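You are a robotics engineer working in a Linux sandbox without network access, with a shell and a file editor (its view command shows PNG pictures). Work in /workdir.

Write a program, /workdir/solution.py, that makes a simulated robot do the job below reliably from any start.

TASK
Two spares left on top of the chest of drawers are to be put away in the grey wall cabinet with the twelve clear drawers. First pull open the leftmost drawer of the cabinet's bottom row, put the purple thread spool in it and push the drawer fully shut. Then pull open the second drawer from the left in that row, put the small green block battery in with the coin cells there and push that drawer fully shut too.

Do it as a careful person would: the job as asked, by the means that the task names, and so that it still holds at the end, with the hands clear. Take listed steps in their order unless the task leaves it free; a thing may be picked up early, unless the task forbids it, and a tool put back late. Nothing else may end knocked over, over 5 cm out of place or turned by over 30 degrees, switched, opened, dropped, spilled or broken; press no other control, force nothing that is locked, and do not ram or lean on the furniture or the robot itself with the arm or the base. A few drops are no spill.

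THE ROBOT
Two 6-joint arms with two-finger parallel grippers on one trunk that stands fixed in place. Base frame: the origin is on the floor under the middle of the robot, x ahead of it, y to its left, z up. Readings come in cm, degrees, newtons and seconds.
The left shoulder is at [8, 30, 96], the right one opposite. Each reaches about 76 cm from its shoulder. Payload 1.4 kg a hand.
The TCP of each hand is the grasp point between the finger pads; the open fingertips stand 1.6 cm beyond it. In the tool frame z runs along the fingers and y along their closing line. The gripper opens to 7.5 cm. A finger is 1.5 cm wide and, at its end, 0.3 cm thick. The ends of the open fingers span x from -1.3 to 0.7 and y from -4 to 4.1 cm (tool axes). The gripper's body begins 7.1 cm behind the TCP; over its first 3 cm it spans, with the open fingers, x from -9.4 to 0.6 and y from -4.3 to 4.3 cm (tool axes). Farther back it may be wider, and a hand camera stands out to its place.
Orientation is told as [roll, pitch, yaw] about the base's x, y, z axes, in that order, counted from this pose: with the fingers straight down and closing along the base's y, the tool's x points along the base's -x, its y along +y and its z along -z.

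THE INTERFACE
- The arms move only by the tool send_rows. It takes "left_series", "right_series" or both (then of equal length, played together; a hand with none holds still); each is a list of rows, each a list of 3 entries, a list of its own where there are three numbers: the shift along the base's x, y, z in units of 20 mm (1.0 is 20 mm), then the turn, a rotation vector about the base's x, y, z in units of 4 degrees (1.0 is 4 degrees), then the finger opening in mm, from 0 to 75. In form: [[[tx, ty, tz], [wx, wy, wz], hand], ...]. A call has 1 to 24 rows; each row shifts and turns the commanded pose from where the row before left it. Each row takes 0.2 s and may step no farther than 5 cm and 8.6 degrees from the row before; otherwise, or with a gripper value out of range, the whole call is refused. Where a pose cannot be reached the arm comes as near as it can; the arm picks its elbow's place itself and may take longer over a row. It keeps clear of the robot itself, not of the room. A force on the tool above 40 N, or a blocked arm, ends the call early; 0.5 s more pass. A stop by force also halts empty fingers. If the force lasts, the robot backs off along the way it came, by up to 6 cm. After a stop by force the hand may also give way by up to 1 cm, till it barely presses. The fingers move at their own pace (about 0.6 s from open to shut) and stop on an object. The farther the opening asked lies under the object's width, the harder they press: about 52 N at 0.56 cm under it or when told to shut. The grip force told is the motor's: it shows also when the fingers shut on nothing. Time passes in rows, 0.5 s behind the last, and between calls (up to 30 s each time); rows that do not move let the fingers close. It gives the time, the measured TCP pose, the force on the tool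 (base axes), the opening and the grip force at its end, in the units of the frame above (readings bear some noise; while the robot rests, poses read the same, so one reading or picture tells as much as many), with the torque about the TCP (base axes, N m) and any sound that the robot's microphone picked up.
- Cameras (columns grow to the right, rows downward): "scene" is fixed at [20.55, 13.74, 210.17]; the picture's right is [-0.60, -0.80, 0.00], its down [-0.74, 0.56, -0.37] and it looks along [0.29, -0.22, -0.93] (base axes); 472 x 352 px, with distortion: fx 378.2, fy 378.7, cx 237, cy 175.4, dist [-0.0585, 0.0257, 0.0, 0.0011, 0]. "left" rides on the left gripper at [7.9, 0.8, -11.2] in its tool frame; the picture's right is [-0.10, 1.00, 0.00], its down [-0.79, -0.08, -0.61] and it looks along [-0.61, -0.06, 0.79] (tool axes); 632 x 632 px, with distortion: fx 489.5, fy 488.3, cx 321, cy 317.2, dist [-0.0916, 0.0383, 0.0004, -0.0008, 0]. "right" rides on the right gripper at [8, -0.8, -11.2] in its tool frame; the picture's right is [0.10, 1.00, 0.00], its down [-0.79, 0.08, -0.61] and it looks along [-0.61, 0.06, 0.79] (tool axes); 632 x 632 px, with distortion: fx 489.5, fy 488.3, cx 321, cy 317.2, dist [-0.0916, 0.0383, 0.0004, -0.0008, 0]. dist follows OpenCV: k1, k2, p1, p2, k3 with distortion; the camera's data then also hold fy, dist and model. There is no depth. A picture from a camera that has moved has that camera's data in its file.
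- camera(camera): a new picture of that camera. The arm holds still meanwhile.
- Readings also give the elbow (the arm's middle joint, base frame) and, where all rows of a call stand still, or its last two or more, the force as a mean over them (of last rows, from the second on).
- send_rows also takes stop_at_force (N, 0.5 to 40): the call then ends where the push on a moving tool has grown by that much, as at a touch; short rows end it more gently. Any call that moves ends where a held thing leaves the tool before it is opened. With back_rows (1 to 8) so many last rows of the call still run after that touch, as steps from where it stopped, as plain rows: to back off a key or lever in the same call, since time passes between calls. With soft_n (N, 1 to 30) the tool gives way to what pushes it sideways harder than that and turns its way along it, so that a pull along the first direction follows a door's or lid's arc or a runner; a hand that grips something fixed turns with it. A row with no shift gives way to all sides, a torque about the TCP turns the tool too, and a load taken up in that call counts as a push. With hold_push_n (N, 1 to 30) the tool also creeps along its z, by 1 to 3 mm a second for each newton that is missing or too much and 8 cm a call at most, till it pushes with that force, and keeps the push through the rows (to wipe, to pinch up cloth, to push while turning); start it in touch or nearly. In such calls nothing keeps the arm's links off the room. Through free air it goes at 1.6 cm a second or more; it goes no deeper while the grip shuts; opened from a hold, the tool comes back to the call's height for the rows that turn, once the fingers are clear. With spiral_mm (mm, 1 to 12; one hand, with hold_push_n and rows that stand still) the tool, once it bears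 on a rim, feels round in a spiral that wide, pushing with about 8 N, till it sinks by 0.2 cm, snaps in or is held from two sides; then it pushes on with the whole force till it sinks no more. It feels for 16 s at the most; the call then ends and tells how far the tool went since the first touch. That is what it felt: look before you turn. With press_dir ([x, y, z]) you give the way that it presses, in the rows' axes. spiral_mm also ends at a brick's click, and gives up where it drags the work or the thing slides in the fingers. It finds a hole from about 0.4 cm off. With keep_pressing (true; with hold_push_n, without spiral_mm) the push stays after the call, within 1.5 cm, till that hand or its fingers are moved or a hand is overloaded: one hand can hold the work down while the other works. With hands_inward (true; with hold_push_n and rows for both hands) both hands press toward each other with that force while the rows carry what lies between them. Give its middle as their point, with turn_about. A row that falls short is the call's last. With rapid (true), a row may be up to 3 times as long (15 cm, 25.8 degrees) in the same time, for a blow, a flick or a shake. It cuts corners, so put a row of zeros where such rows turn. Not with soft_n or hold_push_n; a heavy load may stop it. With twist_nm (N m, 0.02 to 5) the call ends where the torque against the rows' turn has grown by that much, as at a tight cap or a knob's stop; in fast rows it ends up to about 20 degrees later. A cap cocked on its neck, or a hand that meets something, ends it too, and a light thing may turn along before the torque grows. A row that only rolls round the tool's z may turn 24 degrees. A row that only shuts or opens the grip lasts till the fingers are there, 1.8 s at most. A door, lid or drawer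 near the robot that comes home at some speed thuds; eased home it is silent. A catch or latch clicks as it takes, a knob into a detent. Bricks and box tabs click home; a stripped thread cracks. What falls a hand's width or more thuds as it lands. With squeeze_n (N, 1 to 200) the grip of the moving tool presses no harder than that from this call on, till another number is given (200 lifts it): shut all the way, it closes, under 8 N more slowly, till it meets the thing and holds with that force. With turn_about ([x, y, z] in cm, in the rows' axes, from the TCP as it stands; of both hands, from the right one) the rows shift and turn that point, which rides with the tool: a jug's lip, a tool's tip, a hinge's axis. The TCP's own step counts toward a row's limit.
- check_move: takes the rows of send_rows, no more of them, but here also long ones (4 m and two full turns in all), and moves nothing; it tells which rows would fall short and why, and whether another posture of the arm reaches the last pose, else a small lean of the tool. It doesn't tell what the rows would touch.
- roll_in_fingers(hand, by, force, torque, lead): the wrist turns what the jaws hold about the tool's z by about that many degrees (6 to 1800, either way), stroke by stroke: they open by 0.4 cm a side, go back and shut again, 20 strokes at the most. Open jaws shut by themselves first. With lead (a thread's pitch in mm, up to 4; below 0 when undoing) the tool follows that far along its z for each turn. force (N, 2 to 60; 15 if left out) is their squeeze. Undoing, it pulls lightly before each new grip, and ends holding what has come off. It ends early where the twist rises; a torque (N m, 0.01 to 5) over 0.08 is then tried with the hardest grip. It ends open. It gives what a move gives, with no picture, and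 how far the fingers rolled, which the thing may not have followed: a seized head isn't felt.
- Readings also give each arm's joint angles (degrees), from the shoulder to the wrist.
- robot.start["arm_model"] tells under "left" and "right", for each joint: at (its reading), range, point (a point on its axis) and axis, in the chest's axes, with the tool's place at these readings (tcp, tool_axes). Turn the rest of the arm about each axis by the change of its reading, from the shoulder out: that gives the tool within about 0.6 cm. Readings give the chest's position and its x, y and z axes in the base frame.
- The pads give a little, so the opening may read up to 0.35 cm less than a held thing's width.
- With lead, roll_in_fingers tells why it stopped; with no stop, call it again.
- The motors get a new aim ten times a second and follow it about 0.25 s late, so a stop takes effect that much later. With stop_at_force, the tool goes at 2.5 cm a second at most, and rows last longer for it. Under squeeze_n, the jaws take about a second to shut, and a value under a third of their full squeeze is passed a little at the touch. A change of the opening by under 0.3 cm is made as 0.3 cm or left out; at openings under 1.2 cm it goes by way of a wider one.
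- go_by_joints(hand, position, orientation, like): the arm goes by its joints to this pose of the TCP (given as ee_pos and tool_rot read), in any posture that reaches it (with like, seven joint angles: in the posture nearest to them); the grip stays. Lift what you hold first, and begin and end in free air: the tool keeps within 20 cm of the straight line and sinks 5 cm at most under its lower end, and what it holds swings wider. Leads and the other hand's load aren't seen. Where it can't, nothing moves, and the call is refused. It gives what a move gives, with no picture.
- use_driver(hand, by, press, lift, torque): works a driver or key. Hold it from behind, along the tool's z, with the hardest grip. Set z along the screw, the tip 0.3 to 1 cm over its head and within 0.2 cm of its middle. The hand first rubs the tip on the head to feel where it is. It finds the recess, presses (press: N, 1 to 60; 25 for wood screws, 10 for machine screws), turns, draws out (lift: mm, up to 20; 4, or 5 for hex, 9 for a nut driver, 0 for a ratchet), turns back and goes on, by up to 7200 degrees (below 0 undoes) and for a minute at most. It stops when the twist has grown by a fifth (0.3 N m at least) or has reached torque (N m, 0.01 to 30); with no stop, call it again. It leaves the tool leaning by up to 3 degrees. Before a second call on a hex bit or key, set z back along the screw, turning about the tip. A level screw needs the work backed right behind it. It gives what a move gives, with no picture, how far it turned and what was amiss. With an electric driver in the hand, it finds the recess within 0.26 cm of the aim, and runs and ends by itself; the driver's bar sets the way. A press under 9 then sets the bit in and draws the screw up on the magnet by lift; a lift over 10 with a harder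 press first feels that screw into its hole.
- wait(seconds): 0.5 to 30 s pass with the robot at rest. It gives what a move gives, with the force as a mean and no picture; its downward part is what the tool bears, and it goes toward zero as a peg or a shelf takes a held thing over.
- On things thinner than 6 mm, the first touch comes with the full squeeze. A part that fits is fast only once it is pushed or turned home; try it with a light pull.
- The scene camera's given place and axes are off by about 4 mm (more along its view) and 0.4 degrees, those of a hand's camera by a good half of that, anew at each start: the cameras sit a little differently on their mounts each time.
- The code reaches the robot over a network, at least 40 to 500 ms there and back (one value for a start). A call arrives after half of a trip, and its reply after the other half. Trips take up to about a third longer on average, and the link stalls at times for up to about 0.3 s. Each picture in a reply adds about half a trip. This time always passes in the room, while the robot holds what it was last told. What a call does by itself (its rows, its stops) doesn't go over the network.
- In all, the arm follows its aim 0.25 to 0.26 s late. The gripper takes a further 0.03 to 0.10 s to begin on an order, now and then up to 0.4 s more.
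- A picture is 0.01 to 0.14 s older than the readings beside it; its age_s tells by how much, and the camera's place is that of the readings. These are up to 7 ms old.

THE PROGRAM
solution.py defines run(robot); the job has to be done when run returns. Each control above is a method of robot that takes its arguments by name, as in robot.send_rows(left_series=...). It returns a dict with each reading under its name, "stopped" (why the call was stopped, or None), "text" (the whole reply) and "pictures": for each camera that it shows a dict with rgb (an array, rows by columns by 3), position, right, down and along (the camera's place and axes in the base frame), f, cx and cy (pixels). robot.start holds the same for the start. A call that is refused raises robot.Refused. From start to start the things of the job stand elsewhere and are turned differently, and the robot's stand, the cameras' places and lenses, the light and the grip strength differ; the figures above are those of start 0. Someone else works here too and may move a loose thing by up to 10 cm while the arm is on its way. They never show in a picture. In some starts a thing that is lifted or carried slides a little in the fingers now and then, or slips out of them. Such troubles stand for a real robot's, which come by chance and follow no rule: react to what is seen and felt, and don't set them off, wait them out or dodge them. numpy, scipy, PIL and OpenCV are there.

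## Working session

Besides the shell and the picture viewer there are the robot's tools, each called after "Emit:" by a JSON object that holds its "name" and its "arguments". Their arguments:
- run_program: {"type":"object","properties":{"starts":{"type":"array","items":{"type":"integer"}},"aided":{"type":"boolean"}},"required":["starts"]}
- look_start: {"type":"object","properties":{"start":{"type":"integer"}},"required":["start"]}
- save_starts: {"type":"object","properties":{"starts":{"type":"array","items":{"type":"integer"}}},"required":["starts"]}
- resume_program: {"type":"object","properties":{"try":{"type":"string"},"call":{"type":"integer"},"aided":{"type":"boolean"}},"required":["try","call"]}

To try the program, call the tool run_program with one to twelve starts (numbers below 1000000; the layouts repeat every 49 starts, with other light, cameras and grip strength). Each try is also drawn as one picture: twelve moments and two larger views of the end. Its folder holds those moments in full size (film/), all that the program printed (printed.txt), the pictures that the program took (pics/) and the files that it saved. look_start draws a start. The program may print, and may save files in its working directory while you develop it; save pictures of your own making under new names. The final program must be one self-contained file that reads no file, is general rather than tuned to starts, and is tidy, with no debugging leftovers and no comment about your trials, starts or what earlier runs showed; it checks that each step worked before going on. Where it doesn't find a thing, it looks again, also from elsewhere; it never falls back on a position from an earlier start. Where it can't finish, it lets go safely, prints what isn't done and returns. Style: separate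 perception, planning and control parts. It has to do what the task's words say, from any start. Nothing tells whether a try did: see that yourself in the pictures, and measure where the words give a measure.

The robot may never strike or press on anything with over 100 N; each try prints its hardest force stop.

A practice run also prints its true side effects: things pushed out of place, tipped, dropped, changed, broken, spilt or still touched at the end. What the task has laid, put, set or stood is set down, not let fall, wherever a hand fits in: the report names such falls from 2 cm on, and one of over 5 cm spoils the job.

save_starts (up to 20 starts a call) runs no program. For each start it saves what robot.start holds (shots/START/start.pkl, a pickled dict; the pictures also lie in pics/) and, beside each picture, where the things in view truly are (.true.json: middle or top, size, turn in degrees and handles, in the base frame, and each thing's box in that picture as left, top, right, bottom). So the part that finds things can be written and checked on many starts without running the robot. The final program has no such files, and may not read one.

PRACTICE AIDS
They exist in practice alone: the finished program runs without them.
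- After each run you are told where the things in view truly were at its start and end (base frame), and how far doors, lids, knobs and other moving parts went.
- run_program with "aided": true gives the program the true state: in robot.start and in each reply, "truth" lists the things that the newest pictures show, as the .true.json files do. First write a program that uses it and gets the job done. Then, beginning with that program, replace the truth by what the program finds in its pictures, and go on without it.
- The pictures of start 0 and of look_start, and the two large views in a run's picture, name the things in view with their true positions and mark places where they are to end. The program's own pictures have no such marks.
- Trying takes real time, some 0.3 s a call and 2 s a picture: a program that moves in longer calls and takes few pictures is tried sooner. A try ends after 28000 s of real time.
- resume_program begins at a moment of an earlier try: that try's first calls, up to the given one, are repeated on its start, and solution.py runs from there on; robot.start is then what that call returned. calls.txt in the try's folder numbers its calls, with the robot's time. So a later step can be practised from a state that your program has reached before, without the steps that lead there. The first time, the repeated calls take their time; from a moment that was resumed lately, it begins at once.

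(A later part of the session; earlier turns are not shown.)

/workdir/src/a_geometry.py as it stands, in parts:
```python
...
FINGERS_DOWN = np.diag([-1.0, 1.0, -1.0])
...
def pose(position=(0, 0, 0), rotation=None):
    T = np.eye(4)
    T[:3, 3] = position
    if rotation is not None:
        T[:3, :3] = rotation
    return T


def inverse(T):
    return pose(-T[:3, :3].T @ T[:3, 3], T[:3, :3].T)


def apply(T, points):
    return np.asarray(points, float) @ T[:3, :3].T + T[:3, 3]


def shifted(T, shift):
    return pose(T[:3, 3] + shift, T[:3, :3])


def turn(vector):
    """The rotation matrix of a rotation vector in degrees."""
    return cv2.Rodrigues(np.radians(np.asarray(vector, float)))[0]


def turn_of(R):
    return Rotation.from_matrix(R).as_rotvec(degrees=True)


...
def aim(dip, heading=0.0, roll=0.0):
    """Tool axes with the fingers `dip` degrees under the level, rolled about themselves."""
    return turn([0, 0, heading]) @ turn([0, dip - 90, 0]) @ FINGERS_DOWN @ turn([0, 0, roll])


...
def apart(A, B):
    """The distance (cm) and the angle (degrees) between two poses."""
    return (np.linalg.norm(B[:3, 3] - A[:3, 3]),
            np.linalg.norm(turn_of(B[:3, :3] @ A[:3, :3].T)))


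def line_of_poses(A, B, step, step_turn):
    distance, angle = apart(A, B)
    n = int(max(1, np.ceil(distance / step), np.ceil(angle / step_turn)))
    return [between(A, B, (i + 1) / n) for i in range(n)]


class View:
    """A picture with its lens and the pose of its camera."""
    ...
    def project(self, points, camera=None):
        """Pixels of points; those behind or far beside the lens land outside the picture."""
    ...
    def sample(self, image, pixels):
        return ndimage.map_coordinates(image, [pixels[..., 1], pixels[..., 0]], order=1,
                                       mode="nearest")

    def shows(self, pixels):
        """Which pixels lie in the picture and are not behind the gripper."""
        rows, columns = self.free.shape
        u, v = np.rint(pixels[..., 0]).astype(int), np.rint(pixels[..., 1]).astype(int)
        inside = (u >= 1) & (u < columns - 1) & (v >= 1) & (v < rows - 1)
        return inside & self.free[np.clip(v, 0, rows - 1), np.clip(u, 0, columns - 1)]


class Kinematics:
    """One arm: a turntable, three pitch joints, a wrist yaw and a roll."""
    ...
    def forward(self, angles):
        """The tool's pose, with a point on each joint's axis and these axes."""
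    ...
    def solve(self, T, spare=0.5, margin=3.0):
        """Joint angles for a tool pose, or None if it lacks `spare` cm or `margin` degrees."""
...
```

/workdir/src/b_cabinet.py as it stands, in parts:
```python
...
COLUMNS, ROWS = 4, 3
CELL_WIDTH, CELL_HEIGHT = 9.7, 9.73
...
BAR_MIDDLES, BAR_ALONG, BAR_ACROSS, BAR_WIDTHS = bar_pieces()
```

View /workdir/dev/z.png

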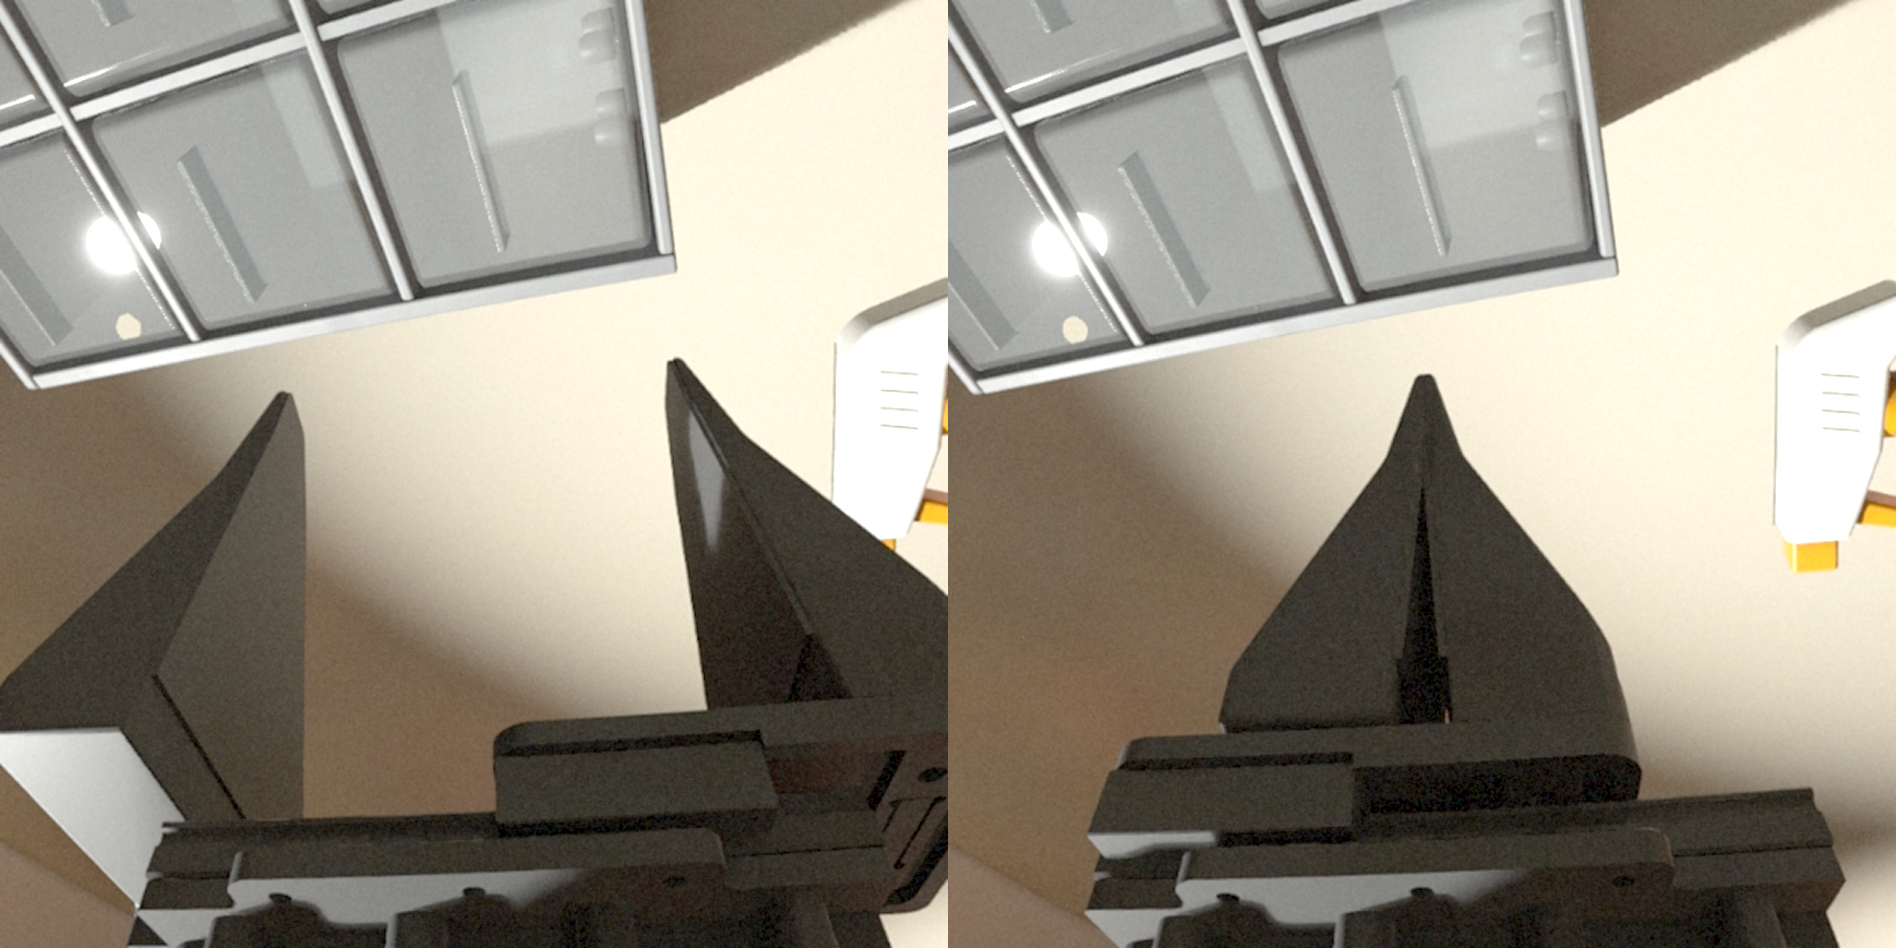

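```bash
cd /workdir; cat >> src/b_cabinet.py <<'E'
PROFILE_STEP = 0.04


def across_profiles(view, camera, middles, along, across, offsets, length):
    """Brightness across short straight pieces, as logarithms; NaN where it can't be seen."""
    spread = np.linspace(-length / 2, length / 2, 7)
    points = (middles[:, None, None] + offsets[None, :, None, None] * across[:, None, None]
              + spread[None, None, :, None] * along[:, None, None])
    pixels = view.project(points, camera)
    profiles = view.sample(view.log_grey, pixels).mean(axis=2)
    return np.where(view.shows(pixels).all(axis=2), profiles, np.nan)


def bar_strengths(view, camera, reach):
    """How much each piece's surroundings look like a bright bar, at offsets across it."""
    pad = int(0.7 / PROFILE_STEP)
    n = int(reach / PROFILE_STEP)
    offsets = np.arange(-n - pad, n + pad + 1) * PROFILE_STEP
    profiles = across_profiles(view, camera, BAR_MIDDLES, BAR_ALONG, BAR_ACROSS, offsets, 2.2)
    light = np.exp(profiles)
    slope = np.zeros_like(light)
    slope[:, 2:-2] = (light[:, 4:] - light[:, :-4]) / (light[:, 4:] + light[:, :-4]) * 2
    index = np.arange(pad, pad + 2 * n + 1)
    half = np.rint(BAR_WIDTHS / 2 / PROFILE_STEP).astype(int)[:, None]
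    rise = np.take_along_axis(slope, index - half, 1)
    fall = -np.take_along_axis(slope, index + half, 1)
    y, z = BAR_MIDDLES[:, 1], BAR_MIDDLES[:, 2]
    rise = np.where(((y < -COLUMNS * CELL_WIDTH) | (z == 0))[:, None], np.abs(rise), rise)
    fall = np.where(((y > 0) | (z > ROWS * CELL_HEIGHT))[:, None], np.abs(fall), fall)
    return offsets[index], np.sqrt(np.maximum(rise, 0) * np.maximum(fall, 0))


def nudged(camera, change):
    """The camera turned about its centre by change[:3] degrees and shifted by change[3:] cm."""
    return pose(camera[:3, 3] + change[3:], turn(change[:3]) @ camera[:3, :3])


def bar_sensitivity(camera):
    """How far each piece seems to move across itself for each unit of `nudged`."""
    def seeming(change):
        moved = nudged(camera, change)
        rays = (BAR_MIDDLES - moved[:3, 3]) @ moved[:3, :3] @ camera[:3, :3].T
        hits = camera[:3, 3] - rays * (camera[0, 3] / rays[:, :1])
        return np.sum((hits - BAR_MIDDLES) * BAR_ACROSS, axis=1)
    return np.column_stack([seeming(0.01 * e) / 0.01 for e in np.eye(6)])


def strongest_peaks(offsets, strengths, count=6):
    filled = np.nan_to_num(strengths)
    peaks = np.where(filled == ndimage.maximum_filter1d(filled, 9, axis=1), filled, 0)
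    order = np.argsort(-peaks, axis=1)[:, :count]
    return offsets[order], np.take_along_axis(peaks, order, 1)


def match_bars(view, camera, expected, slack, reach, seeds, window):
    """One linearised fit of the bars. Gives the camera and the pieces that agree with it."""
    offsets, strengths = bar_strengths(view, camera, reach)
    places, peaks = strongest_peaks(offsets, strengths)
    worth = peaks ** 2 / (peaks ** 2 + 0.12 ** 2)
    J = bar_sensitivity(camera)
    away = np.concatenate([turn_of(camera[:3, :3] @ expected[:3, :3].T), camera[:3, 3] - expected[:3, 3]])
    prior = np.diag(1 / np.asarray(slack, float) ** 2)
    guess = np.array([BAR_ACROSS @ [0, y, z] for y in seeds for z in seeds])
    for width in np.geomspace(window, 0.07, 10):
        votes = worth * np.exp(-0.5 * ((places - guess[..., None]) / width) ** 2)
        chosen = np.take_along_axis(np.broadcast_to(places, votes.shape), votes.argmax(-1)[..., None], -1)[..., 0]
        weights = votes.max(-1) / width ** 2
        normal = np.einsum("sn,ni,nj->sij", weights, J, J) + prior
        change = np.linalg.solve(normal, ((weights * chosen) @ J - prior @ away)[..., None])[..., 0]
        guess = change @ J.T
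    votes = (worth * np.exp(-0.5 * ((places - guess[..., None]) / 0.12) ** 2)).max(-1)
    index = np.clip(np.rint((guess - offsets[0]) / PROFILE_STEP).astype(int), 0, len(offsets) - 1)
    in_view = np.isfinite(strengths[np.arange(len(J)), index])
    scores = (votes - 0.25 * in_view).sum(1) - 0.25 * np.sum(((change + away) / slack) ** 2, axis=1)
    best = scores.argmax()
    return nudged(camera, change[best]), scores[best], votes[best] > 0.3, in_view[best]


class CabinetFit:
    """Where a picture's camera stands in the cabinet's frame, found from the front's bars."""

    def __init__(self, view, expected, slack_turn, slack_shift, reach):
        slack = np.array([slack_turn] * 3 + [slack_shift] * 3)
        seeds = np.linspace(-1, 1, 2 * int(reach / 1.5) + 1) * (reach - 1.0) * (reach >= 1.5)
        camera = match_bars(view, expected, expected, slack, reach + 1.0, seeds, 0.7)[0]
        for near, window in ((1.2, 0.3), (0.5, 0.12), (0.4, 0.1)):
            camera, score, agree, in_view = match_bars(view, camera, expected, slack, near, [0.0], window)
        self.camera, self.score = camera, score
        self.count, self.share = agree.sum(), agree.sum() / max(in_view.sum(), 1)
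        J = bar_sensitivity(camera)[agree]
        self.spread = np.linalg.inv(J.T @ J / 0.06 ** 2 + np.diag(1 / slack ** 2))
        upright = agree & (BAR_ACROSS[:, 1] == 1)
        self.lines = (len(set(BAR_MIDDLES[upright, 1])), len(set(BAR_MIDDLES[agree & ~upright, 2])))

    def sound(self):
        return self.count >= 12 and self.share >= 0.5 and min(self.lines) >= 2
E
cat > dev/t2.py <<'E'
import pickle,time
exec(open('src/a_geometry.py').read());exec(open('src/b_cabinet.py').read())
s=pickle.load(open('shots/0/start.pkl','rb'))
L=pickle.load(open('runs/004_start0/log.pkl','rb'))
tool=pose(s['left_ee_pos'],Rotation.from_euler('xyz',s['left_tool_rot'],degrees=True).as_matrix()@FINGERS_DOWN)
v=View(s['pictures']['left']); v.pose=inverse(tool)@v.pose; print(v.pose.round(3))
for n,o,c,sg in [('tipL',(286,394),(473,377),-1),('tipR',(676,360),(482,376),1),('kinkR',(748,438),(517,458),1),('kinkL',(232,466),(437,460),-1),('notchL',(155,677),(450,660),-1),('notchR',(812,635),(499,657),1),('plate',(497,737),(180,745),1),('baseL',(118,730),(450,722),-1)]:
    f=lambda P:np.concatenate([v.project(P)*1.5-c,v.project(P+[0,sg*3.75,0])*1.5-o])
    r=least_squares(f,[0,0,0]);print(n,r.x.round(2),r.fun.round(1))
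for n,u in [('backL_end',(304,435)),('backL_base',(303,815)),('backR',(666,400)),('backR2',(705,708))]:
    d=v.rays(np.array(u)/1.5);y=3.75*np.sign(u[0]-480);print(n,(v.pose[:3,3]+d*(y-v.pose[1,3])/d[1]).round(2))
C=pose([64.8,6.45,113.1])
out=[]
for i,(tag,c,r) in enumerate(L):
    if c=='scene':continue
    v=View(r['pictures'][c]); t=time.time()
    f=CabinetFit(v,inverse(C)@v.pose,4,1.5,4)
    T=C@f.camera
    print(i,f.count,round(f.share,2),round(f.score,1),f.lines,'rot',turn_of(T[:3,:3]@v.pose[:3,:3].T).round(2),'d',(T[:3,3]-v.pose[:3,3]).round(2),np.sqrt(np.diag(f.spread)).round(2),round(time.time()-t,2))
    ys,zs=np.meshgrid(np.arange(2,-22,-1/30),np.arange(21,-2,-1/30))
    m=v.project(np.stack([0*ys,ys,zs],-1),f.camera).astype(np.float32)
    im=np.clip(cv2.remap(v.rgb[...,::-1],m[...,0],m[...,1],cv2.INTER_CUBIC)*1.5,0,255).astype(np.uint8)
    for M,A,B,w in zip(BAR_MIDDLES,BAR_ALONG,BAR_ACROSS,BAR_WIDTHS):
        for sg in(-1,1):
            p=M+sg*B*w/2;cv2.circle(im,(round((2-p[1])*30),round((21-p[2])*30)),1,(0,0,255),-1)
    out.append(im[:,:630])
cv2.imwrite('dev/z.png',np.vstack([np.hstack([out[1],out[3],out[4]]),np.hstack([out[6],out[8],out[10]])]))
E
python3 dev/t2.py
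```

```text
[[-9.6000e-02 -7.8800e-01 -6.0800e-01  7.9520e+00]
 [ 9.9500e-01 -7.5000e-02 -6.0000e-02  7.4400e-01]
 [ 1.0000e-03 -6.1100e-01  7.9200e-01 -1.1143e+01]
 [ 0.0000e+00  0.0000e+00  0.0000e+00  1.0000e+00]]
tipL [ 0.78 -0.13  1.36] [ 0.   0.4 -0.  -0.4]
tipR [0.84 0.05 1.3 ] [-0.  -0.3  0.   0.3]
kinkR [ 0.88  0.63 -1.5 ] [-0.1 -1.3  0.1  1.3]
kinkL [ 0.42 -0.79 -0.63] [-0.4 -4.9  0.4  5.1]
notchL [ 0.85 -0.33 -5.53] [ 0.1  1.1 -0.  -1.1]
notchR [ 0.87  0.27 -5.52] [-0.  -0.1  0.   0.1]
plate [ 0.61 -3.54 -6.42] [ 0.1  2.8 -0.1 -2.7]
baseL [ 1.21 -0.25 -6.59] [-0.1 -2.8  0.1  3. ]
backL_end [-0.23 -3.75  1.34]
backL_base [-4.62 -3.75 -4.55]
backR [-0.31  3.75  1.7 ]
backR2 [-3.98  3.75 -3.18]
0 65 0.72 31.7 (5, 4) rot [ 3.19 -0.2  -2.21] d [-0.07  0.72 -0.35] [0.05 0.12 0.09 0.08 0.06 0.09] 0.07
2 43 0.51 16.6 (4, 4) rot [ 2.91  0.14 -3.31] d [ 0.11  0.84 -0.29] [0.06 0.14 0.14 0.07 0.07 0.08] 0.05
3 42 0.51 14.4 (5, 4) rot [ 2.85  0.42 -3.01] d [-0.03  0.7  -0.19] [0.06 0.12 0.13 0.07 0.06 0.07] 0.05
4 50 0.63 23.9 (4, 4) rot [ 3.33  0.01 -2.56] d [ 0.18  0.88 -0.39] [0.06 0.11 0.12 0.06 0.06 0.06] 0.05
5 74 0.87 42.9 (5, 4) rot [ 4.26 -0.82 -0.93] d [ 0.2   0.77 -0.34] [0.05 0.08 0.06 0.06 0.04 0.05] 0.05
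6 38 0.7 17.2 (3, 3) rot [ 4.07  0.08 -2.01] d [ 0.55 -0.32  0.34] [0.07 0.18 0.18 0.12 0.08 0.11] 0.05
8 30 0.6 11.2 (3, 3) rot [ 4.08  0.09 -2.1 ] d [ 0.38 -0.49  0.29] [0.08 0.21 0.12 0.1  0.04 0.11] 0.05
9 23 1.0 15.1 (2, 4) rot [ 4.73 -0.65 -0.56] d [ 0.27  0.47 -1.66] [0.17 0.27 0.7  0.18 0.39 0.15] 0.05
11 22 1.05 14.2 (2, 3) rot [ 4.44  0.25 -0.93] d [-0.09  0.31 -1.32] [0.23 0.43 0.44 0.15 0.21 0.21] 0.05
12 21 1.0 13.9 (2, 3) rot [ 4.53  0.07 -0.8 ] d [ 0.    0.3  -1.42] [0.23 0.43 0.6  0.19 0.27 0.21] 0.05
13 48 0.7 23.6 (4, 4) rot [ 1.66  1.05 -0.23] d [-0.89  0.13 -0.43] [0.07 0.09 0.13 0.11 0.07 0.07] 0.05
```

View /workdir/dev/z.png

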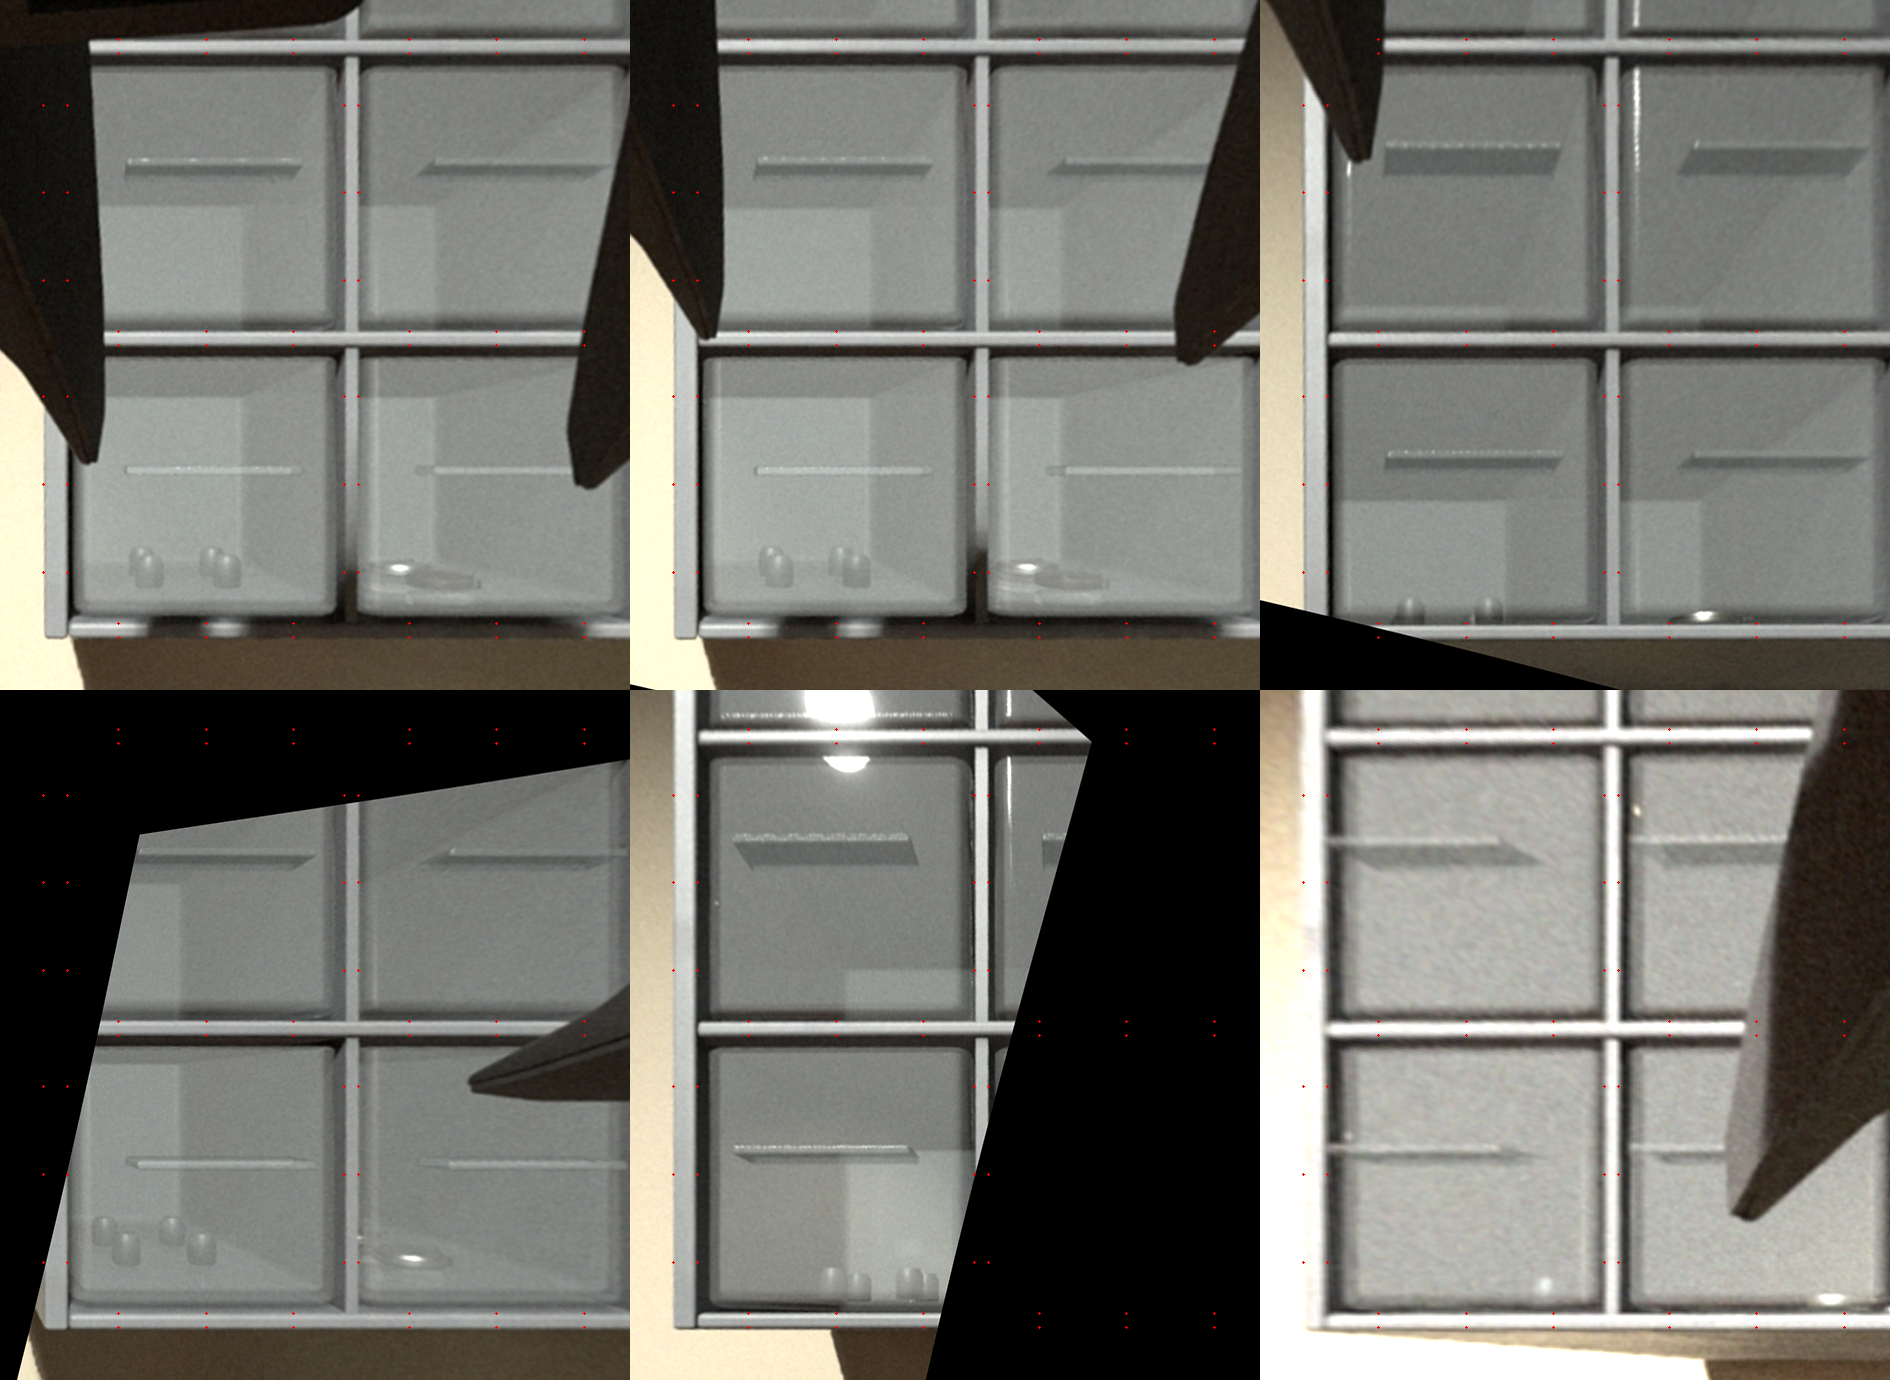

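```bash
cd /workdir
cat > src/e_control.py <<'E'


# ======================================================================================
# Control: one arm
# ======================================================================================

class Trouble(Exception):
    """A step that did not work."""


FINGER_OUTLINE = np.array([[0.9, 0, 1.5], [0.9, 0.3, 1.5], [-0.4, 0, 1.6], [0.9, 0.9, -1.3], [-5.0, 0, -4.5],
                           [1.2, 0, -7.0], [1.2, 3.0, -6.0], [1.2, 3.0, -7.5], [-5.0, 0, -7.5]])
BODY_OUTLINE = np.array([[0.7, -9, -6.1], [0.7, 9, -6.1], [0.7, 9, -11], [0.7, -9, -11]])


def gripper_mask(view, tool, gap):
    """Which pixels of a hand's picture the gripper leaves free."""
    hidden = np.zeros(view.free.shape, np.uint8)
    finger = FINGER_OUTLINE + [0, gap / 2, 0]
    for part in (finger, finger * [1, -1, 1], BODY_OUTLINE):
        pixels = view.project(apply(tool, part)).astype(np.float32)
        cv2.fillConvexPoly(hidden, np.rint(cv2.convexHull(pixels)).astype(np.int32), 1)
    return cv2.dilate(hidden, np.ones((13, 13), np.uint8)) == 0


class Arm:
    """Moves one arm. The motors' readings ("told") differ from the true pose of the tool by
    an offset in each joint and a small rest; both are learnt from pictures of the cabinet."""

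    def __init__(self, robot, name):
        self.robot, self.name = robot, name
        start = robot.start
        chest = pose(start["chest position"], np.array(start["chest axes"]).T)
        self.kin = Kinematics(start["arm_model"][name], chest)
        self.offsets, self.rest = np.zeros(6), np.eye(4)
        self.note(start)
        self.command, self.opening = self.told, self.gap

    def note(self, reply):
        read = lambda key: np.array(reply[self.name + "_" + key], float)
        axes = Rotation.from_euler("xyz", read("tool_rot"), degrees=True).as_matrix() @ FINGERS_DOWN
        self.told = pose(read("ee_pos"), axes)
        self.force, self.gap = read("ft_force"), float(read("finger_gap"))
        exact = self.kin.solve(self.told, 0.3, -5)
        self.angles = read("joint angles")[Kinematics.MOVING] if exact is None else exact

    @property
    def tool(self):
        """The best estimate of the tool's true pose."""
        return self.kin.forward(self.angles + self.offsets)[0] @ self.rest

    def angles_for(self, tool):
        """The readings at which the tool truly has this pose."""
        angles = self.kin.solve(tool @ inverse(self.rest), 0.02, -3)
        if angles is None:
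            raise Trouble(f"a pose is out of the {self.name} arm's reach")
        return np.clip(angles - self.offsets, self.kin.range[:, 0] + 1, self.kin.range[:, 1] - 1)

    def told_for(self, tool):
        return self.kin.forward(self.angles_for(tool))[0]

    def play(self, poses, hold=0, **options):
        """Leads the command through told poses. Gives the reason of a stop, or None."""
        poses = list(poses)
        rows = []
        for before, after in zip([self.command] + poses, poses):
            rows.append([((after[:3, 3] - before[:3, 3]) / 2).tolist(),
                         (turn_of(after[:3, :3] @ before[:3, :3].T) / 4).tolist(), 10 * self.opening])
        rows += [[[0, 0, 0], [0, 0, 0], 10 * self.opening]] * hold
        for first in range(0, len(rows), 24):
            reply = self.robot.send_rows(**{self.name + "_series": rows[first:first + 24]}, **options)
            self.note(reply)
            self.text = reply["text"]
            if reply["stopped"]:
                self.command = self.told
                return reply["stopped"]
        self.command = poses[-1] if poses else self.command
        if apart(self.command, self.told)[0] > 3.0:
            self.command = self.told
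        return None

    def line(self, tool, step=1.5, hold=0, **options):
        """Takes the tool straight to a pose, by `step` cm a row."""
        return self.play(line_of_poses(self.command, self.told_for(tool), step, 5.0), hold, **options)

    def settle(self, tool, tolerance=0.12, tries=4):
        """Works off what the soft joints lack of a pose."""
        target = self.told_for(tool)
        for _ in range(tries):
            distance, angle = apart(self.told, target)
            if distance < tolerance and angle < 1.0:
                break
            lack = turn_of(target[:3, :3] @ self.told[:3, :3].T)
            beyond = pose(self.command[:3, 3] + 0.8 * (target[:3, 3] - self.told[:3, 3]),
                          turn(0.6 * lack) @ self.command[:3, :3])
            if apart(beyond, target)[0] > 1.5 or self.kin.solve(beyond, 0.03, 0.5) is None:
                break
            self.play(line_of_poses(self.command, beyond, 0.6, 3.0))

    def swing(self, angles, step=3.0):
        """Goes by the joints through the given readings, easing in and out."""
        start = self.kin.solve(self.command, 0.0, -5)
        corners = np.array([self.angles if start is None else start] + list(angles))
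        fine = np.vstack([np.linspace(a, b, 40, endpoint=False) for a, b in zip(corners, corners[1:])]
                         + [corners[-1:]])
        poses = [self.kin.forward(q)[0] for q in fine]
        cost = [max(d / step, a / 7.0) for d, a in map(apart, poses, poses[1:])]
        along = np.concatenate([[0], np.cumsum(cost)])
        speeds = np.ones(int(np.ceil(along[-1])) + 2)
        speeds[[0, -1]] = 0.5
        marks = np.cumsum(speeds) / speeds.sum() * along[-1]
        path = np.column_stack([np.interp(marks, along, joint) for joint in fine.T])
        return self.play([self.kin.forward(q)[0] for q in path])

    def grip(self, opening, rows=4, **options):
        self.opening = opening
        return self.play([], rows, **options)

    def look(self):
        """A picture of the hand's camera, placed by the best estimate of the tool's pose."""
        view = View(self.robot.camera(camera=self.name)["pictures"][self.name])
        view.mount = inverse(self.told) @ view.told
        view.angles = self.angles
        view.pose = self.tool @ view.mount
        view.free = gripper_mask(view, self.tool, self.gap)
        return view
E
cat > dev/e2.py <<'E'
import pickle
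np.set_printoptions(precision=2,suppress=True,linewidth=200)
LOG=[]
def run(robot):
    try: run2(robot)
    finally: pickle.dump([(t,n,v.rgb,v.focal,v.centre,v.dist,v.told,v.mount,v.angles,g) for t,n,v,g in LOG],open('log.pkl','wb'))
def run2(robot):
    T={t['name']:t for t in robot.start['truth']}
    h=np.array(T['bottom left parts cabinet drawer']['handles'][0])
    C=pose(h+[0.8,4.85,-5.33])
    A={n:Arm(robot,n) for n in('left','right')}
    def see(a,tag,fix=True):
        v=a.look(); LOG.append((tag,a.name,v,a.gap))
        f=CabinetFit(v,inverse(C)@v.pose,4,1.5,4)
        t=C@f.camera@inverse(v.mount)
        print(len(LOG)-1,tag,a.name,f.count,round(f.share,2),f.lines,'tcp-h',t[:3,3]-h,'dip',np.degrees(np.arcsin(-t[2,2])).round(1),'err',t[:3,3]-a.told[:3,3],turn_of(t[:3,:3]@a.told[:3,:3].T),'vs est',t[:3,3]-a.tool[:3,3])
        if fix and f.sound(): a.rest=inverse(a.kin.forward(a.angles)[0])@t
    def st(a,tag): print('   ',tag,'cmd-told',a.command[:3,3]-a.told[:3,3],'tool-h',a.tool[:3,3]-h,'F',a.force,'gap',a.gap,a.angles.round(0))
    for n,sg in(('right',-1),('left',1)):
        a=A[n]
        a.line(shifted(a.tool,[-3,0,10]),2.5)
        for p,d,hd,r in [([28,sg*24,118],10,-sg*25,0),([36,sg*12,116],25,-sg*20,0),([44,sg*4,121],25,-sg*28,0),([38,sg*10,112],40,-sg*25,0),([45,sg*4,118],0,-sg*10,-sg*60),([45,sg*8,118],0,-sg*30,sg*60),([28,sg*24,118],10,-sg*25,0)]:
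            a.swing([a.angles_for(pose(p,aim(d,hd,r)))]); see(a,'cal',False)
        if n=='right': a.swing([a.angles_for(pose([25,-35,115],aim(20,0)))])
    a=A['left'];R=aim(0,-10,90)
    a.opening=3.0
    a.swing([a.angles_for(pose(h+[-8,1,0],R))]); see(a,'pre')
    t=pose(h+[-4,0.5,0],R);a.line(t);st(a,'line');a.settle(t);st(a,'settled');see(a,'pre2')
    t=pose(h+[-1.2,0,0],R);a.line(t,0.7);st(a,'line');a.settle(t);st(a,'settled');see(a,'at')
    a.grip(0);st(a,'grip');see(a,'gripped')
    for i in range(7):
        s=a.play(line_of_poses(a.command,shifted(a.command,[-2,0,0]),0.5,5));st(a,f'pull {s}')
        if i in(2,5,6): see(a,'pull',False)
    a.grip(3);st(a,'open');see(a,'opened')
    a.line(shifted(a.tool,[-5,1,0]));see(a,'back')
    b=A['right']; b.swing([b.angles_for(pose(h+[-18,-20,2],aim(25,55)))]); see(b,'side')
    for dx in(2.0,3.5,5.5):
        R=aim(23-1.5*(dx-2),-25)
        p=h+[1.15-12.5+dx,0,7]
        a.opening=2.8
        a.swing([a.angles_for(pose(p+[-8,4,0],R))]);a.line(pose(p,R));see(a,'over');a.settle(pose(p,R));st(a,'over')
        for i in range(12):
            s=a.play([shifted(a.command,[0,0,-0.5])]);st(a,f'down {s}')
            if a.told[2,3]-a.command[2,3]>1.3 or s:break
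        see(a,'touch');see(b,'side');a.line(pose(p,R))
    robot.camera(camera='scene')
E
cat src/a_geometry.py src/b_cabinet.py src/e_control.py dev/e2.py > solution.py; python3 -m py_compile solution.py
```

```text
(no output)
```

Emit:
{"name": "run_program", "arguments": {"starts": [0], "aided": true}}

```text
start 0: the program crashed; ended at 99 s after 61 calls; force stops 0; side effects: none; picture: runs/005_start0/film.png
truly, at the start (base frame, cm): bottom left parts cabinet drawer middle [72.3, 1.6, 117.0], slid to 0.0 (shut 0.0, open 12.5); thread spool middle [47.6, 16.8, 88.1], turned -54.0 degrees; bottom second parts cabinet drawer middle [72.3, -8.1, 117.0], slid to 0.0 (shut 0.0, open 12.5); block battery middle [37.7, -6.1, 88.4], turned 68.0 degrees; used battery box middle [45.8, -22.5, 90.0], turned -84.0 degrees; steel parts dish middle [53.8, -43.5, 88.1], turned -90.0 degrees; socket block switch middle [44.5, 55.5, 78.8], slid to 0.0 (shut 0.0, open 1.2); flux remover bottle middle [60.8, 12.0, 97.2], turned -70.0 degrees; top chest drawer middle [51.4, -13.0, 69.1], slid to 0.0 (shut 0.0, open 34.3); measuring jug middle [63.0, 57.0, 82.2], turned 30.0 degrees; water bottle middle [65.8, -5.0, 96.6], turned -90.0 degrees
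truly, at the end (base frame, cm): bottom left parts cabinet drawer middle [59.8, 1.6, 117.0], slid to 12.48 (shut 0.0, open 12.5); thread spool middle [47.6, 16.8, 88.1], turned -54.0 degrees; bottom left parts cabinet drawer inside top [60.0, 1.6, 114.2], turned -90.0 degrees; bottom second parts cabinet drawer middle [72.3, -8.1, 117.0], slid to 0.0 (shut 0.0, open 12.5); block battery middle [37.7, -6.1, 88.4], turned 68.0 degrees; valve cap middle [57.0, 3.0, 114.8], turned -90.0 degrees; valve cap middle [57.0, 0.0, 114.8], turned -90.0 degrees; valve cap middle [60.5, 3.0, 114.8], turned -90.0 degrees; valve cap middle [60.5, 0.0, 114.8], turned -90.0 degrees; middle left parts cabinet drawer middle [72.3, 1.6, 126.7], slid to 0.0 (shut 0.0, open 12.5); flux remover bottle trigger middle [59.8, 14.9, 104.0], turned to -0.0 degrees (shut 0.0, open 20.0); new coin cell middle [69.4, -8.4, 114.4], turned -90.0 degrees; bottom third parts cabinet drawer middle [72.3, -17.8, 117.0], slid to 0.0 (shut 0.0, open 12.5); middle third parts cabinet drawer middle [72.3, -17.8, 126.7], slid to 0.0 (shut 0.0, open 12.5); sensor cover middle [72.5, -17.9, 114.3], turned 0.0 degrees; lid middle [65.8, -5.0, 107.0], turned -90.0 degrees
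truly, parts that move: bottom left parts cabinet drawer slides from 0 (shut) to 125 (open) mm: 0 at the start, 0 to 124.8 on the way, 124.8 at the end; bottom second parts cabinet drawer slides from 0 (shut) to 125 (open) mm: 0 at the start, 0 to 0 on the way, 0 at the end; socket block switch slides from 0 (shut) to 12 (open) mm: 0 at the start, 0 to 0 on the way, 0 at the end; top chest drawer slides from 0 (shut) to 343 (open) mm: 0 at the start, 0 to 0 on the way, 0 at the end; flux remover bottle trigger turns from 0 (shut) to 20 (open) degrees: -0 at the start, -0 to -0 on the way, -0 at the end; bottom third parts cabinet drawer slides from 0 (shut) to 125 (open) mm: 0 at the start, 0 to 0 on the way, 0 at the end; middle second parts cabinet drawer slides from 0 (shut) to 125 (open) mm: 0 at the start, 0 to 0 on the way, 0 at the end; middle left parts cabinet drawer slides from 0 (shut) to 125 (open) mm: 0 at the start, 0 to 0 on the way, 0 at the end
0.1 ] dip -1.1 err [ 0.25 -0.36 -0.12] [ 4.54 -0.31 -1.74] vs est [0.09 0.11 0.03]
    pull None cmd-told [-0.11  0.26 -0.72] tool-h [-8.75 -0.18  0.03] F [ 5.3 -4.9  3.5] gap 0.27 [ 43.  21.  88. -21. 125. -87.]
    pull None cmd-told [-0.19  0.27 -0.7 ] tool-h [-10.68  -0.19   0.01] F [ 4.1 -3.7  3.9] gap 0.27 [ 45.  18.  92. -22. 126. -87.]
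    pull None cmd-told [-0.25  0.24 -0.72] tool-h [-12.62  -0.16   0.03] F [ 6.1 -6.1  4.4] gap 0.27 [ 47.  15.  96. -22. 128. -87.]
19 pull left 31 0.79 (3, 4) tcp-h [-12.48  -0.05   0.09] dip -1.0 err [ 0.3  -0.36 -0.09] [ 4.5  -0.49 -1.72] vs est [0.14 0.11 0.06]
    pull None cmd-told [-0.99  0.24 -0.72] tool-h [-13.88  -0.16   0.03] F [14.3 -8.7  5.7] gap 0.27 [ 48.  13.  99. -24. 129. -87.]
20 pull left 32 0.78 (3, 4) tcp-h [-13.66  -0.05   0.07] dip -1.7 err [ 0.38 -0.36 -0.11] [ 4.57 -0.53 -1.65] vs est [0.22 0.11 0.04]
    open cmd-told [-0.22  0.33 -0.14] tool-h [-14.65  -0.25  -0.55] F [ 3.3 -3.4  0.3] gap 2.96 [ 49.  12. 100. -22. 130. -86.]
21 opened left 29 0.76 (4, 4) tcp-h [-14.57  -0.17  -0.62] dip -0.5 err [ 0.24 -0.39 -0.22] [ 4.46 -0.71 -1.56] vs est [ 0.08  0.08 -0.06]
22 back left 41 0.84 (3, 4) tcp-h [-19.37   0.71  -0.93] dip 0.3 err [ 0.21 -0.4  -0.1 ] [ 4.38 -0.55 -1.62] vs est [-0.02 -0.01  0.13]
23 side right 33 0.97 (3, 3) tcp-h [-18.85 -20.35   1.94] dip 24.3 err [-0.66 -0.13 -0.08] [ 1.57  1.1  -0.83] vs est [-0.65 -0.13 -0.08]
Traceback (most recent call last):
  File "solution.py", line 438, in run
    try: run2(robot)
         ~~~~^^^^^^^
  File "solution.py", line 474, in run2
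    a.swing([a.angles_for(pose(p+[-8,4,0],R))]);a.line(pose(p,R));see(a,'over');a.settle(pose(p,R));st(a,'over')
                                                ~~~~~~^^^^^^^^^^^
  File "solution.py", line 391, in line
    return self.play(line_of_poses(self.command, self.told_for(tool), step, 5.0), hold, **options)
                                                 ~~~~~~~~~~~~~^^^^^^
  File "solution.py", line 367, in told_for
    return self.kin.forward(self.angles_for(tool))[0]
                            ~~~~~~~~~~~~~~~^^^^^^
  File "solution.py", line 363, in angles_for
    raise Trouble(f"a pose is out of the {self.name} arm's reach")
<run_path>.Trouble: a pose is out of the left arm's reach
```

```bash
cd /workdir/runs/005_start0; head -38 printed.txt | cut -c1-170; tail -3 calls.txt; cat > /workdir/dev/logs.py <<'E'
import pickle,numpy as np,cv2
def load(path):
    out=[]
    for t,n,rgb,f,c,d,told,mount,ang,g in pickle.load(open(path,'rb')):
        v=View(dict(rgb=rgb,f=f[0],fy=f[1],cx=c[0],cy=c[1],dist=d,position=told[:3,3],right=told[:3,0],down=told[:3,1],along=told[:3,2]))
        v.tag,v.name,v.mount,v.angles,v.gap=t,n,mount,ang,g
        out.append(v)
    return out
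def show(ims,cols=3,gain=1.25,path='/workdir/dev/z.png',scale=1):
    ims=[np.clip((i[...,::-1]/255)**0.75*gain*255,0,255).astype(np.uint8) for i in ims]
    while len(ims)%cols: ims.append(ims[0]*0)
    m=np.vstack([np.hstack(ims[i:i+cols]) for i in range(0,len(ims),cols)])
    cv2.imwrite(path,cv2.resize(m,None,fx=scale,fy=scale,interpolation=cv2.INTER_AREA if scale<1 else cv2.INTER_CUBIC))
E
cd /workdir; python3 - <<'E'
exec(open('src/a_geometry.py').read());exec(open('dev/logs.py').read())
L=load('runs/005_start0/log.pkl')
show([L[i].rgb[::-1,::-1] for i in(7,16,17,21,22,23)],scale=0.85)
E
```

```text
0 cal right 76 0.99 (5, 4) tcp-h [-37.09 -25.41  -0.98] dip 9.8 err [-0.99  0.21 -0.21] [ 1.46 -0.13  0.45] vs est [-0.98  0.21 -0.2 ]
1 cal right 36 1.0 (3, 3) tcp-h [-28.86 -13.73  -3.23] dip 26.3 err [-0.73  0.01 -0.24] [ 0.95  1.08 -0.17] vs est [-0.72  0.01 -0.24]
2 cal right 24 1.09 (3, 3) tcp-h [-20.87  -5.78   2.17] dip 25.1 err [-0.67 -0.03 -0.37] [ 0.84  1.   -0.1 ] vs est [-0.67 -0.03 -0.37]
3 cal right 10 1.0 (2, 2) tcp-h [-25.98 -11.38  -7.02] dip 39.7 err [-0.28 -0.01 -0.44] [1.54 0.81 0.19] vs est [-0.27 -0.01 -0.44]
4 cal right 43 1.0 (4, 4) tcp-h [-19.22  -5.59  -1.62] dip 1.2 err [-0.41 -0.02 -0.6 ] [0.39 0.53 0.98] vs est [-0.41 -0.02 -0.59]
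5 cal right 26 1.04 (2, 4) tcp-h [-19.03  -9.32  -1.03] dip -0.3 err [-0.22  0.22 -0.47] [0.91 0.38 0.8 ] vs est [-0.22  0.21 -0.47]
6 cal right 77 0.99 (5, 4) tcp-h [-36.79 -25.5   -0.84] dip 9.4 err [-1.03  0.18 -0.16] [ 1.4  -0.11  0.51] vs est [-1.02  0.18 -0.16]
7 cal left 76 0.92 (4, 4) tcp-h [-36.77  22.34  -0.53] dip 9.7 err [-0.76 -0.14  0.1 ] [ 2.41 -1.88 -1.59] vs est [-0.76 -0.14  0.1 ]
8 cal left 47 0.96 (3, 3) tcp-h [-28.47  10.66  -3.32] dip 25.7 err [-0.24  0.08 -0.29] [ 2.77 -0.66 -2.54] vs est [-0.24  0.07 -0.29]
9 cal left 51 0.96 (4, 3) tcp-h [-20.45   2.34   2.33] dip 25.2 err [-0.24 -0.01 -0.27] [ 2.69 -0.89 -2.83] vs est [-0.23 -0.01 -0.27]
10 cal left 20 1.05 (2, 2) tcp-h [-26.11   8.12  -6.68] dip 40.3 err [-0.34 -0.07 -0.14] [ 1.93 -0.26 -3.06] vs est [-0.34 -0.07 -0.14]
11 cal left 33 1.0 (3, 4) tcp-h [-18.84   2.33  -1.66] dip 0.8 err [-0.06 -0.02 -0.71] [ 4.11 -0.78 -0.99] vs est [-0.06 -0.03 -0.71]
12 cal left 61 0.91 (4, 4) tcp-h [-19.2    5.8   -0.81] dip 0.6 err [-0.3  -0.43 -0.14] [ 3.58 -1.42 -1.55] vs est [-0.3  -0.43 -0.14]
13 cal left 76 0.9 (4, 4) tcp-h [-36.86  22.26  -0.44] dip 9.3 err [-0.8  -0.16  0.07] [ 2.43 -1.96 -1.56] vs est [-0.8  -0.16  0.07]
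14 pre left 21 1.0 (3, 3) tcp-h [-7.77  0.97  0.02] dip 1.2 err [ 0.2  -0.27 -0.09] [ 4.38 -0.11 -1.81] vs est [ 0.2  -0.27 -0.09]
    line cmd-told [ 0.2   0.06 -0.47] tool-h [-4.2   0.43  0.47] F [-7.8  6.  -3.3] gap 3.0 [ 39.  28.  77. -16. 121. -86.]
    settled cmd-told [ 0.31  0.1  -0.58] tool-h [-4.05  0.51  0.07] F [-2.7  1.9 -0.5] gap 3.0 [ 39.  28.  77. -15. 121. -86.]
15 pre2 left 12 1.0 (3, 3) tcp-h [-4.11  0.32  0.06] dip 0.3 err [ 0.15 -0.46 -0.08] [ 4.55  0.08 -2.02] vs est [-0.06 -0.19 -0.01]
    line cmd-told [ 0.4   0.08 -0.52] tool-h [-1.6  -0.09  0.53] F [-2.9  1.  -1.4] gap 3.0 [ 38.  34.  67. -13. 120. -86.]
    settled cmd-told [ 0.3   0.15 -0.71] tool-h [-1.18 -0.06  0.09] F [ 1.6 -0.9  1.2] gap 3.0 [ 37.  35.  67. -12. 119. -86.]
16 at left 10 1.0 (2, 2) tcp-h [-1.18 -0.07  0.03] dip -0.1 err [ 0.15 -0.47 -0.14] [ 4.34  0.12 -2.54] vs est [ 0.   -0.01 -0.06]
    grip cmd-told [ 0.3   0.14 -0.79] tool-h [-1.18 -0.05  0.17] F [-0.3 -1.4  1.2] gap 0.27 [ 37.  35.  67. -13. 119. -86.]
17 gripped left 12 1.0 (2, 2) tcp-h [-1.16 -0.06  0.1 ] dip -0.9 err [ 0.17 -0.47 -0.15] [ 4.13 -0.44 -2.23] vs est [ 0.02 -0.01 -0.07]
    pull None cmd-told [-0.13  0.28 -0.82] tool-h [-2.73 -0.2   0.13] F [ 5.7 -3.6  3.7] gap 0.27 [ 38.  32.  72. -16. 120. -87.]
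    pull None cmd-told [-0.17  0.28 -0.77] tool-h [-4.69 -0.2   0.08] F [ 5.6 -4.8  3.8] gap 0.27 [ 40.  28.  78. -18. 121. -87.]
    pull None cmd-told [-0.16  0.24 -0.76] tool-h [-6.7  -0.16  0.07] F [ 5.2 -4.5  3.3] gap 0.27 [ 41.  24.  83. -19. 123. -87.]
18 pull left 21 0.91 (4, 3) tcp-h [-6.62 -0.05  0.1 ] dip -1.1 err [ 0.25 -0.36 -0.12] [ 4.54 -0.31 -1.74] vs est [0.09 0.11 0.03]
    pull None cmd-told [-0.11  0.26 -0.72] tool-h [-8.75 -0.18  0.03] F [ 5.3 -4.9  3.5] gap 0.27 [ 43.  21.  88. -21. 125. -87.]
    pull None cmd-told [-0.19  0.27 -0.7 ] tool-h [-10.68  -0.19   0.01] F [ 4.1 -3.7  3.9] gap 0.27 [ 45.  18.  92. -22. 126. -87.]
    pull None cmd-told [-0.25  0.24 -0.72] tool-h [-12.62  -0.16   0.03] F [ 6.1 -6.1  4.4] gap 0.27 [ 47.  15.  96. -22. 128. -87.]
19 pull left 31 0.79 (3, 4) tcp-h [-12.48  -0.05   0.09] dip -1.0 err [ 0.3  -0.36 -0.09] [ 4.5  -0.49 -1.72] vs est [0.14 0.11 0.06]
    pull None cmd-told [-0.99  0.24 -0.72] tool-h [-13.88  -0.16   0.03] F [14.3 -8.7  5.7] gap 0.27 [ 48.  13.  99. -24. 129. -87.]
20 pull left 32 0.78 (3, 4) tcp-h [-13.66  -0.05   0.07] dip -1.7 err [ 0.38 -0.36 -0.11] [ 4.57 -0.53 -1.65] vs est [0.22 0.11 0.04]
    open cmd-told [-0.22  0.33 -0.14] tool-h [-14.65  -0.25  -0.55] F [ 3.3 -3.4  0.3] gap 2.96 [ 49.  12. 100. -22. 130. -86.]
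21 opened left 29 0.76 (4, 4) tcp-h [-14.57  -0.17  -0.62] dip -0.5 err [ 0.24 -0.39 -0.22] [ 4.46 -0.71 -1.56] vs est [ 0.08  0.08 -0.06]
22 back left 41 0.84 (3, 4) tcp-h [-19.37   0.71  -0.93] dip 0.3 err [ 0.21 -0.4  -0.1 ] [ 4.38 -0.55 -1.62] vs est [-0.02 -0.01  0.13]
23 side right 33 0.97 (3, 3) tcp-h [-18.85 -20.35   1.94] dip 24.3 err [-0.66 -0.13 -0.08] [ 1.57  1.1  -0.83] vs est [-0.65 -0.13 -0.08]
Traceback (most recent call last):
59 94.0 s send_rows
60 94.3 s camera
61 98.6 s send_rows
```

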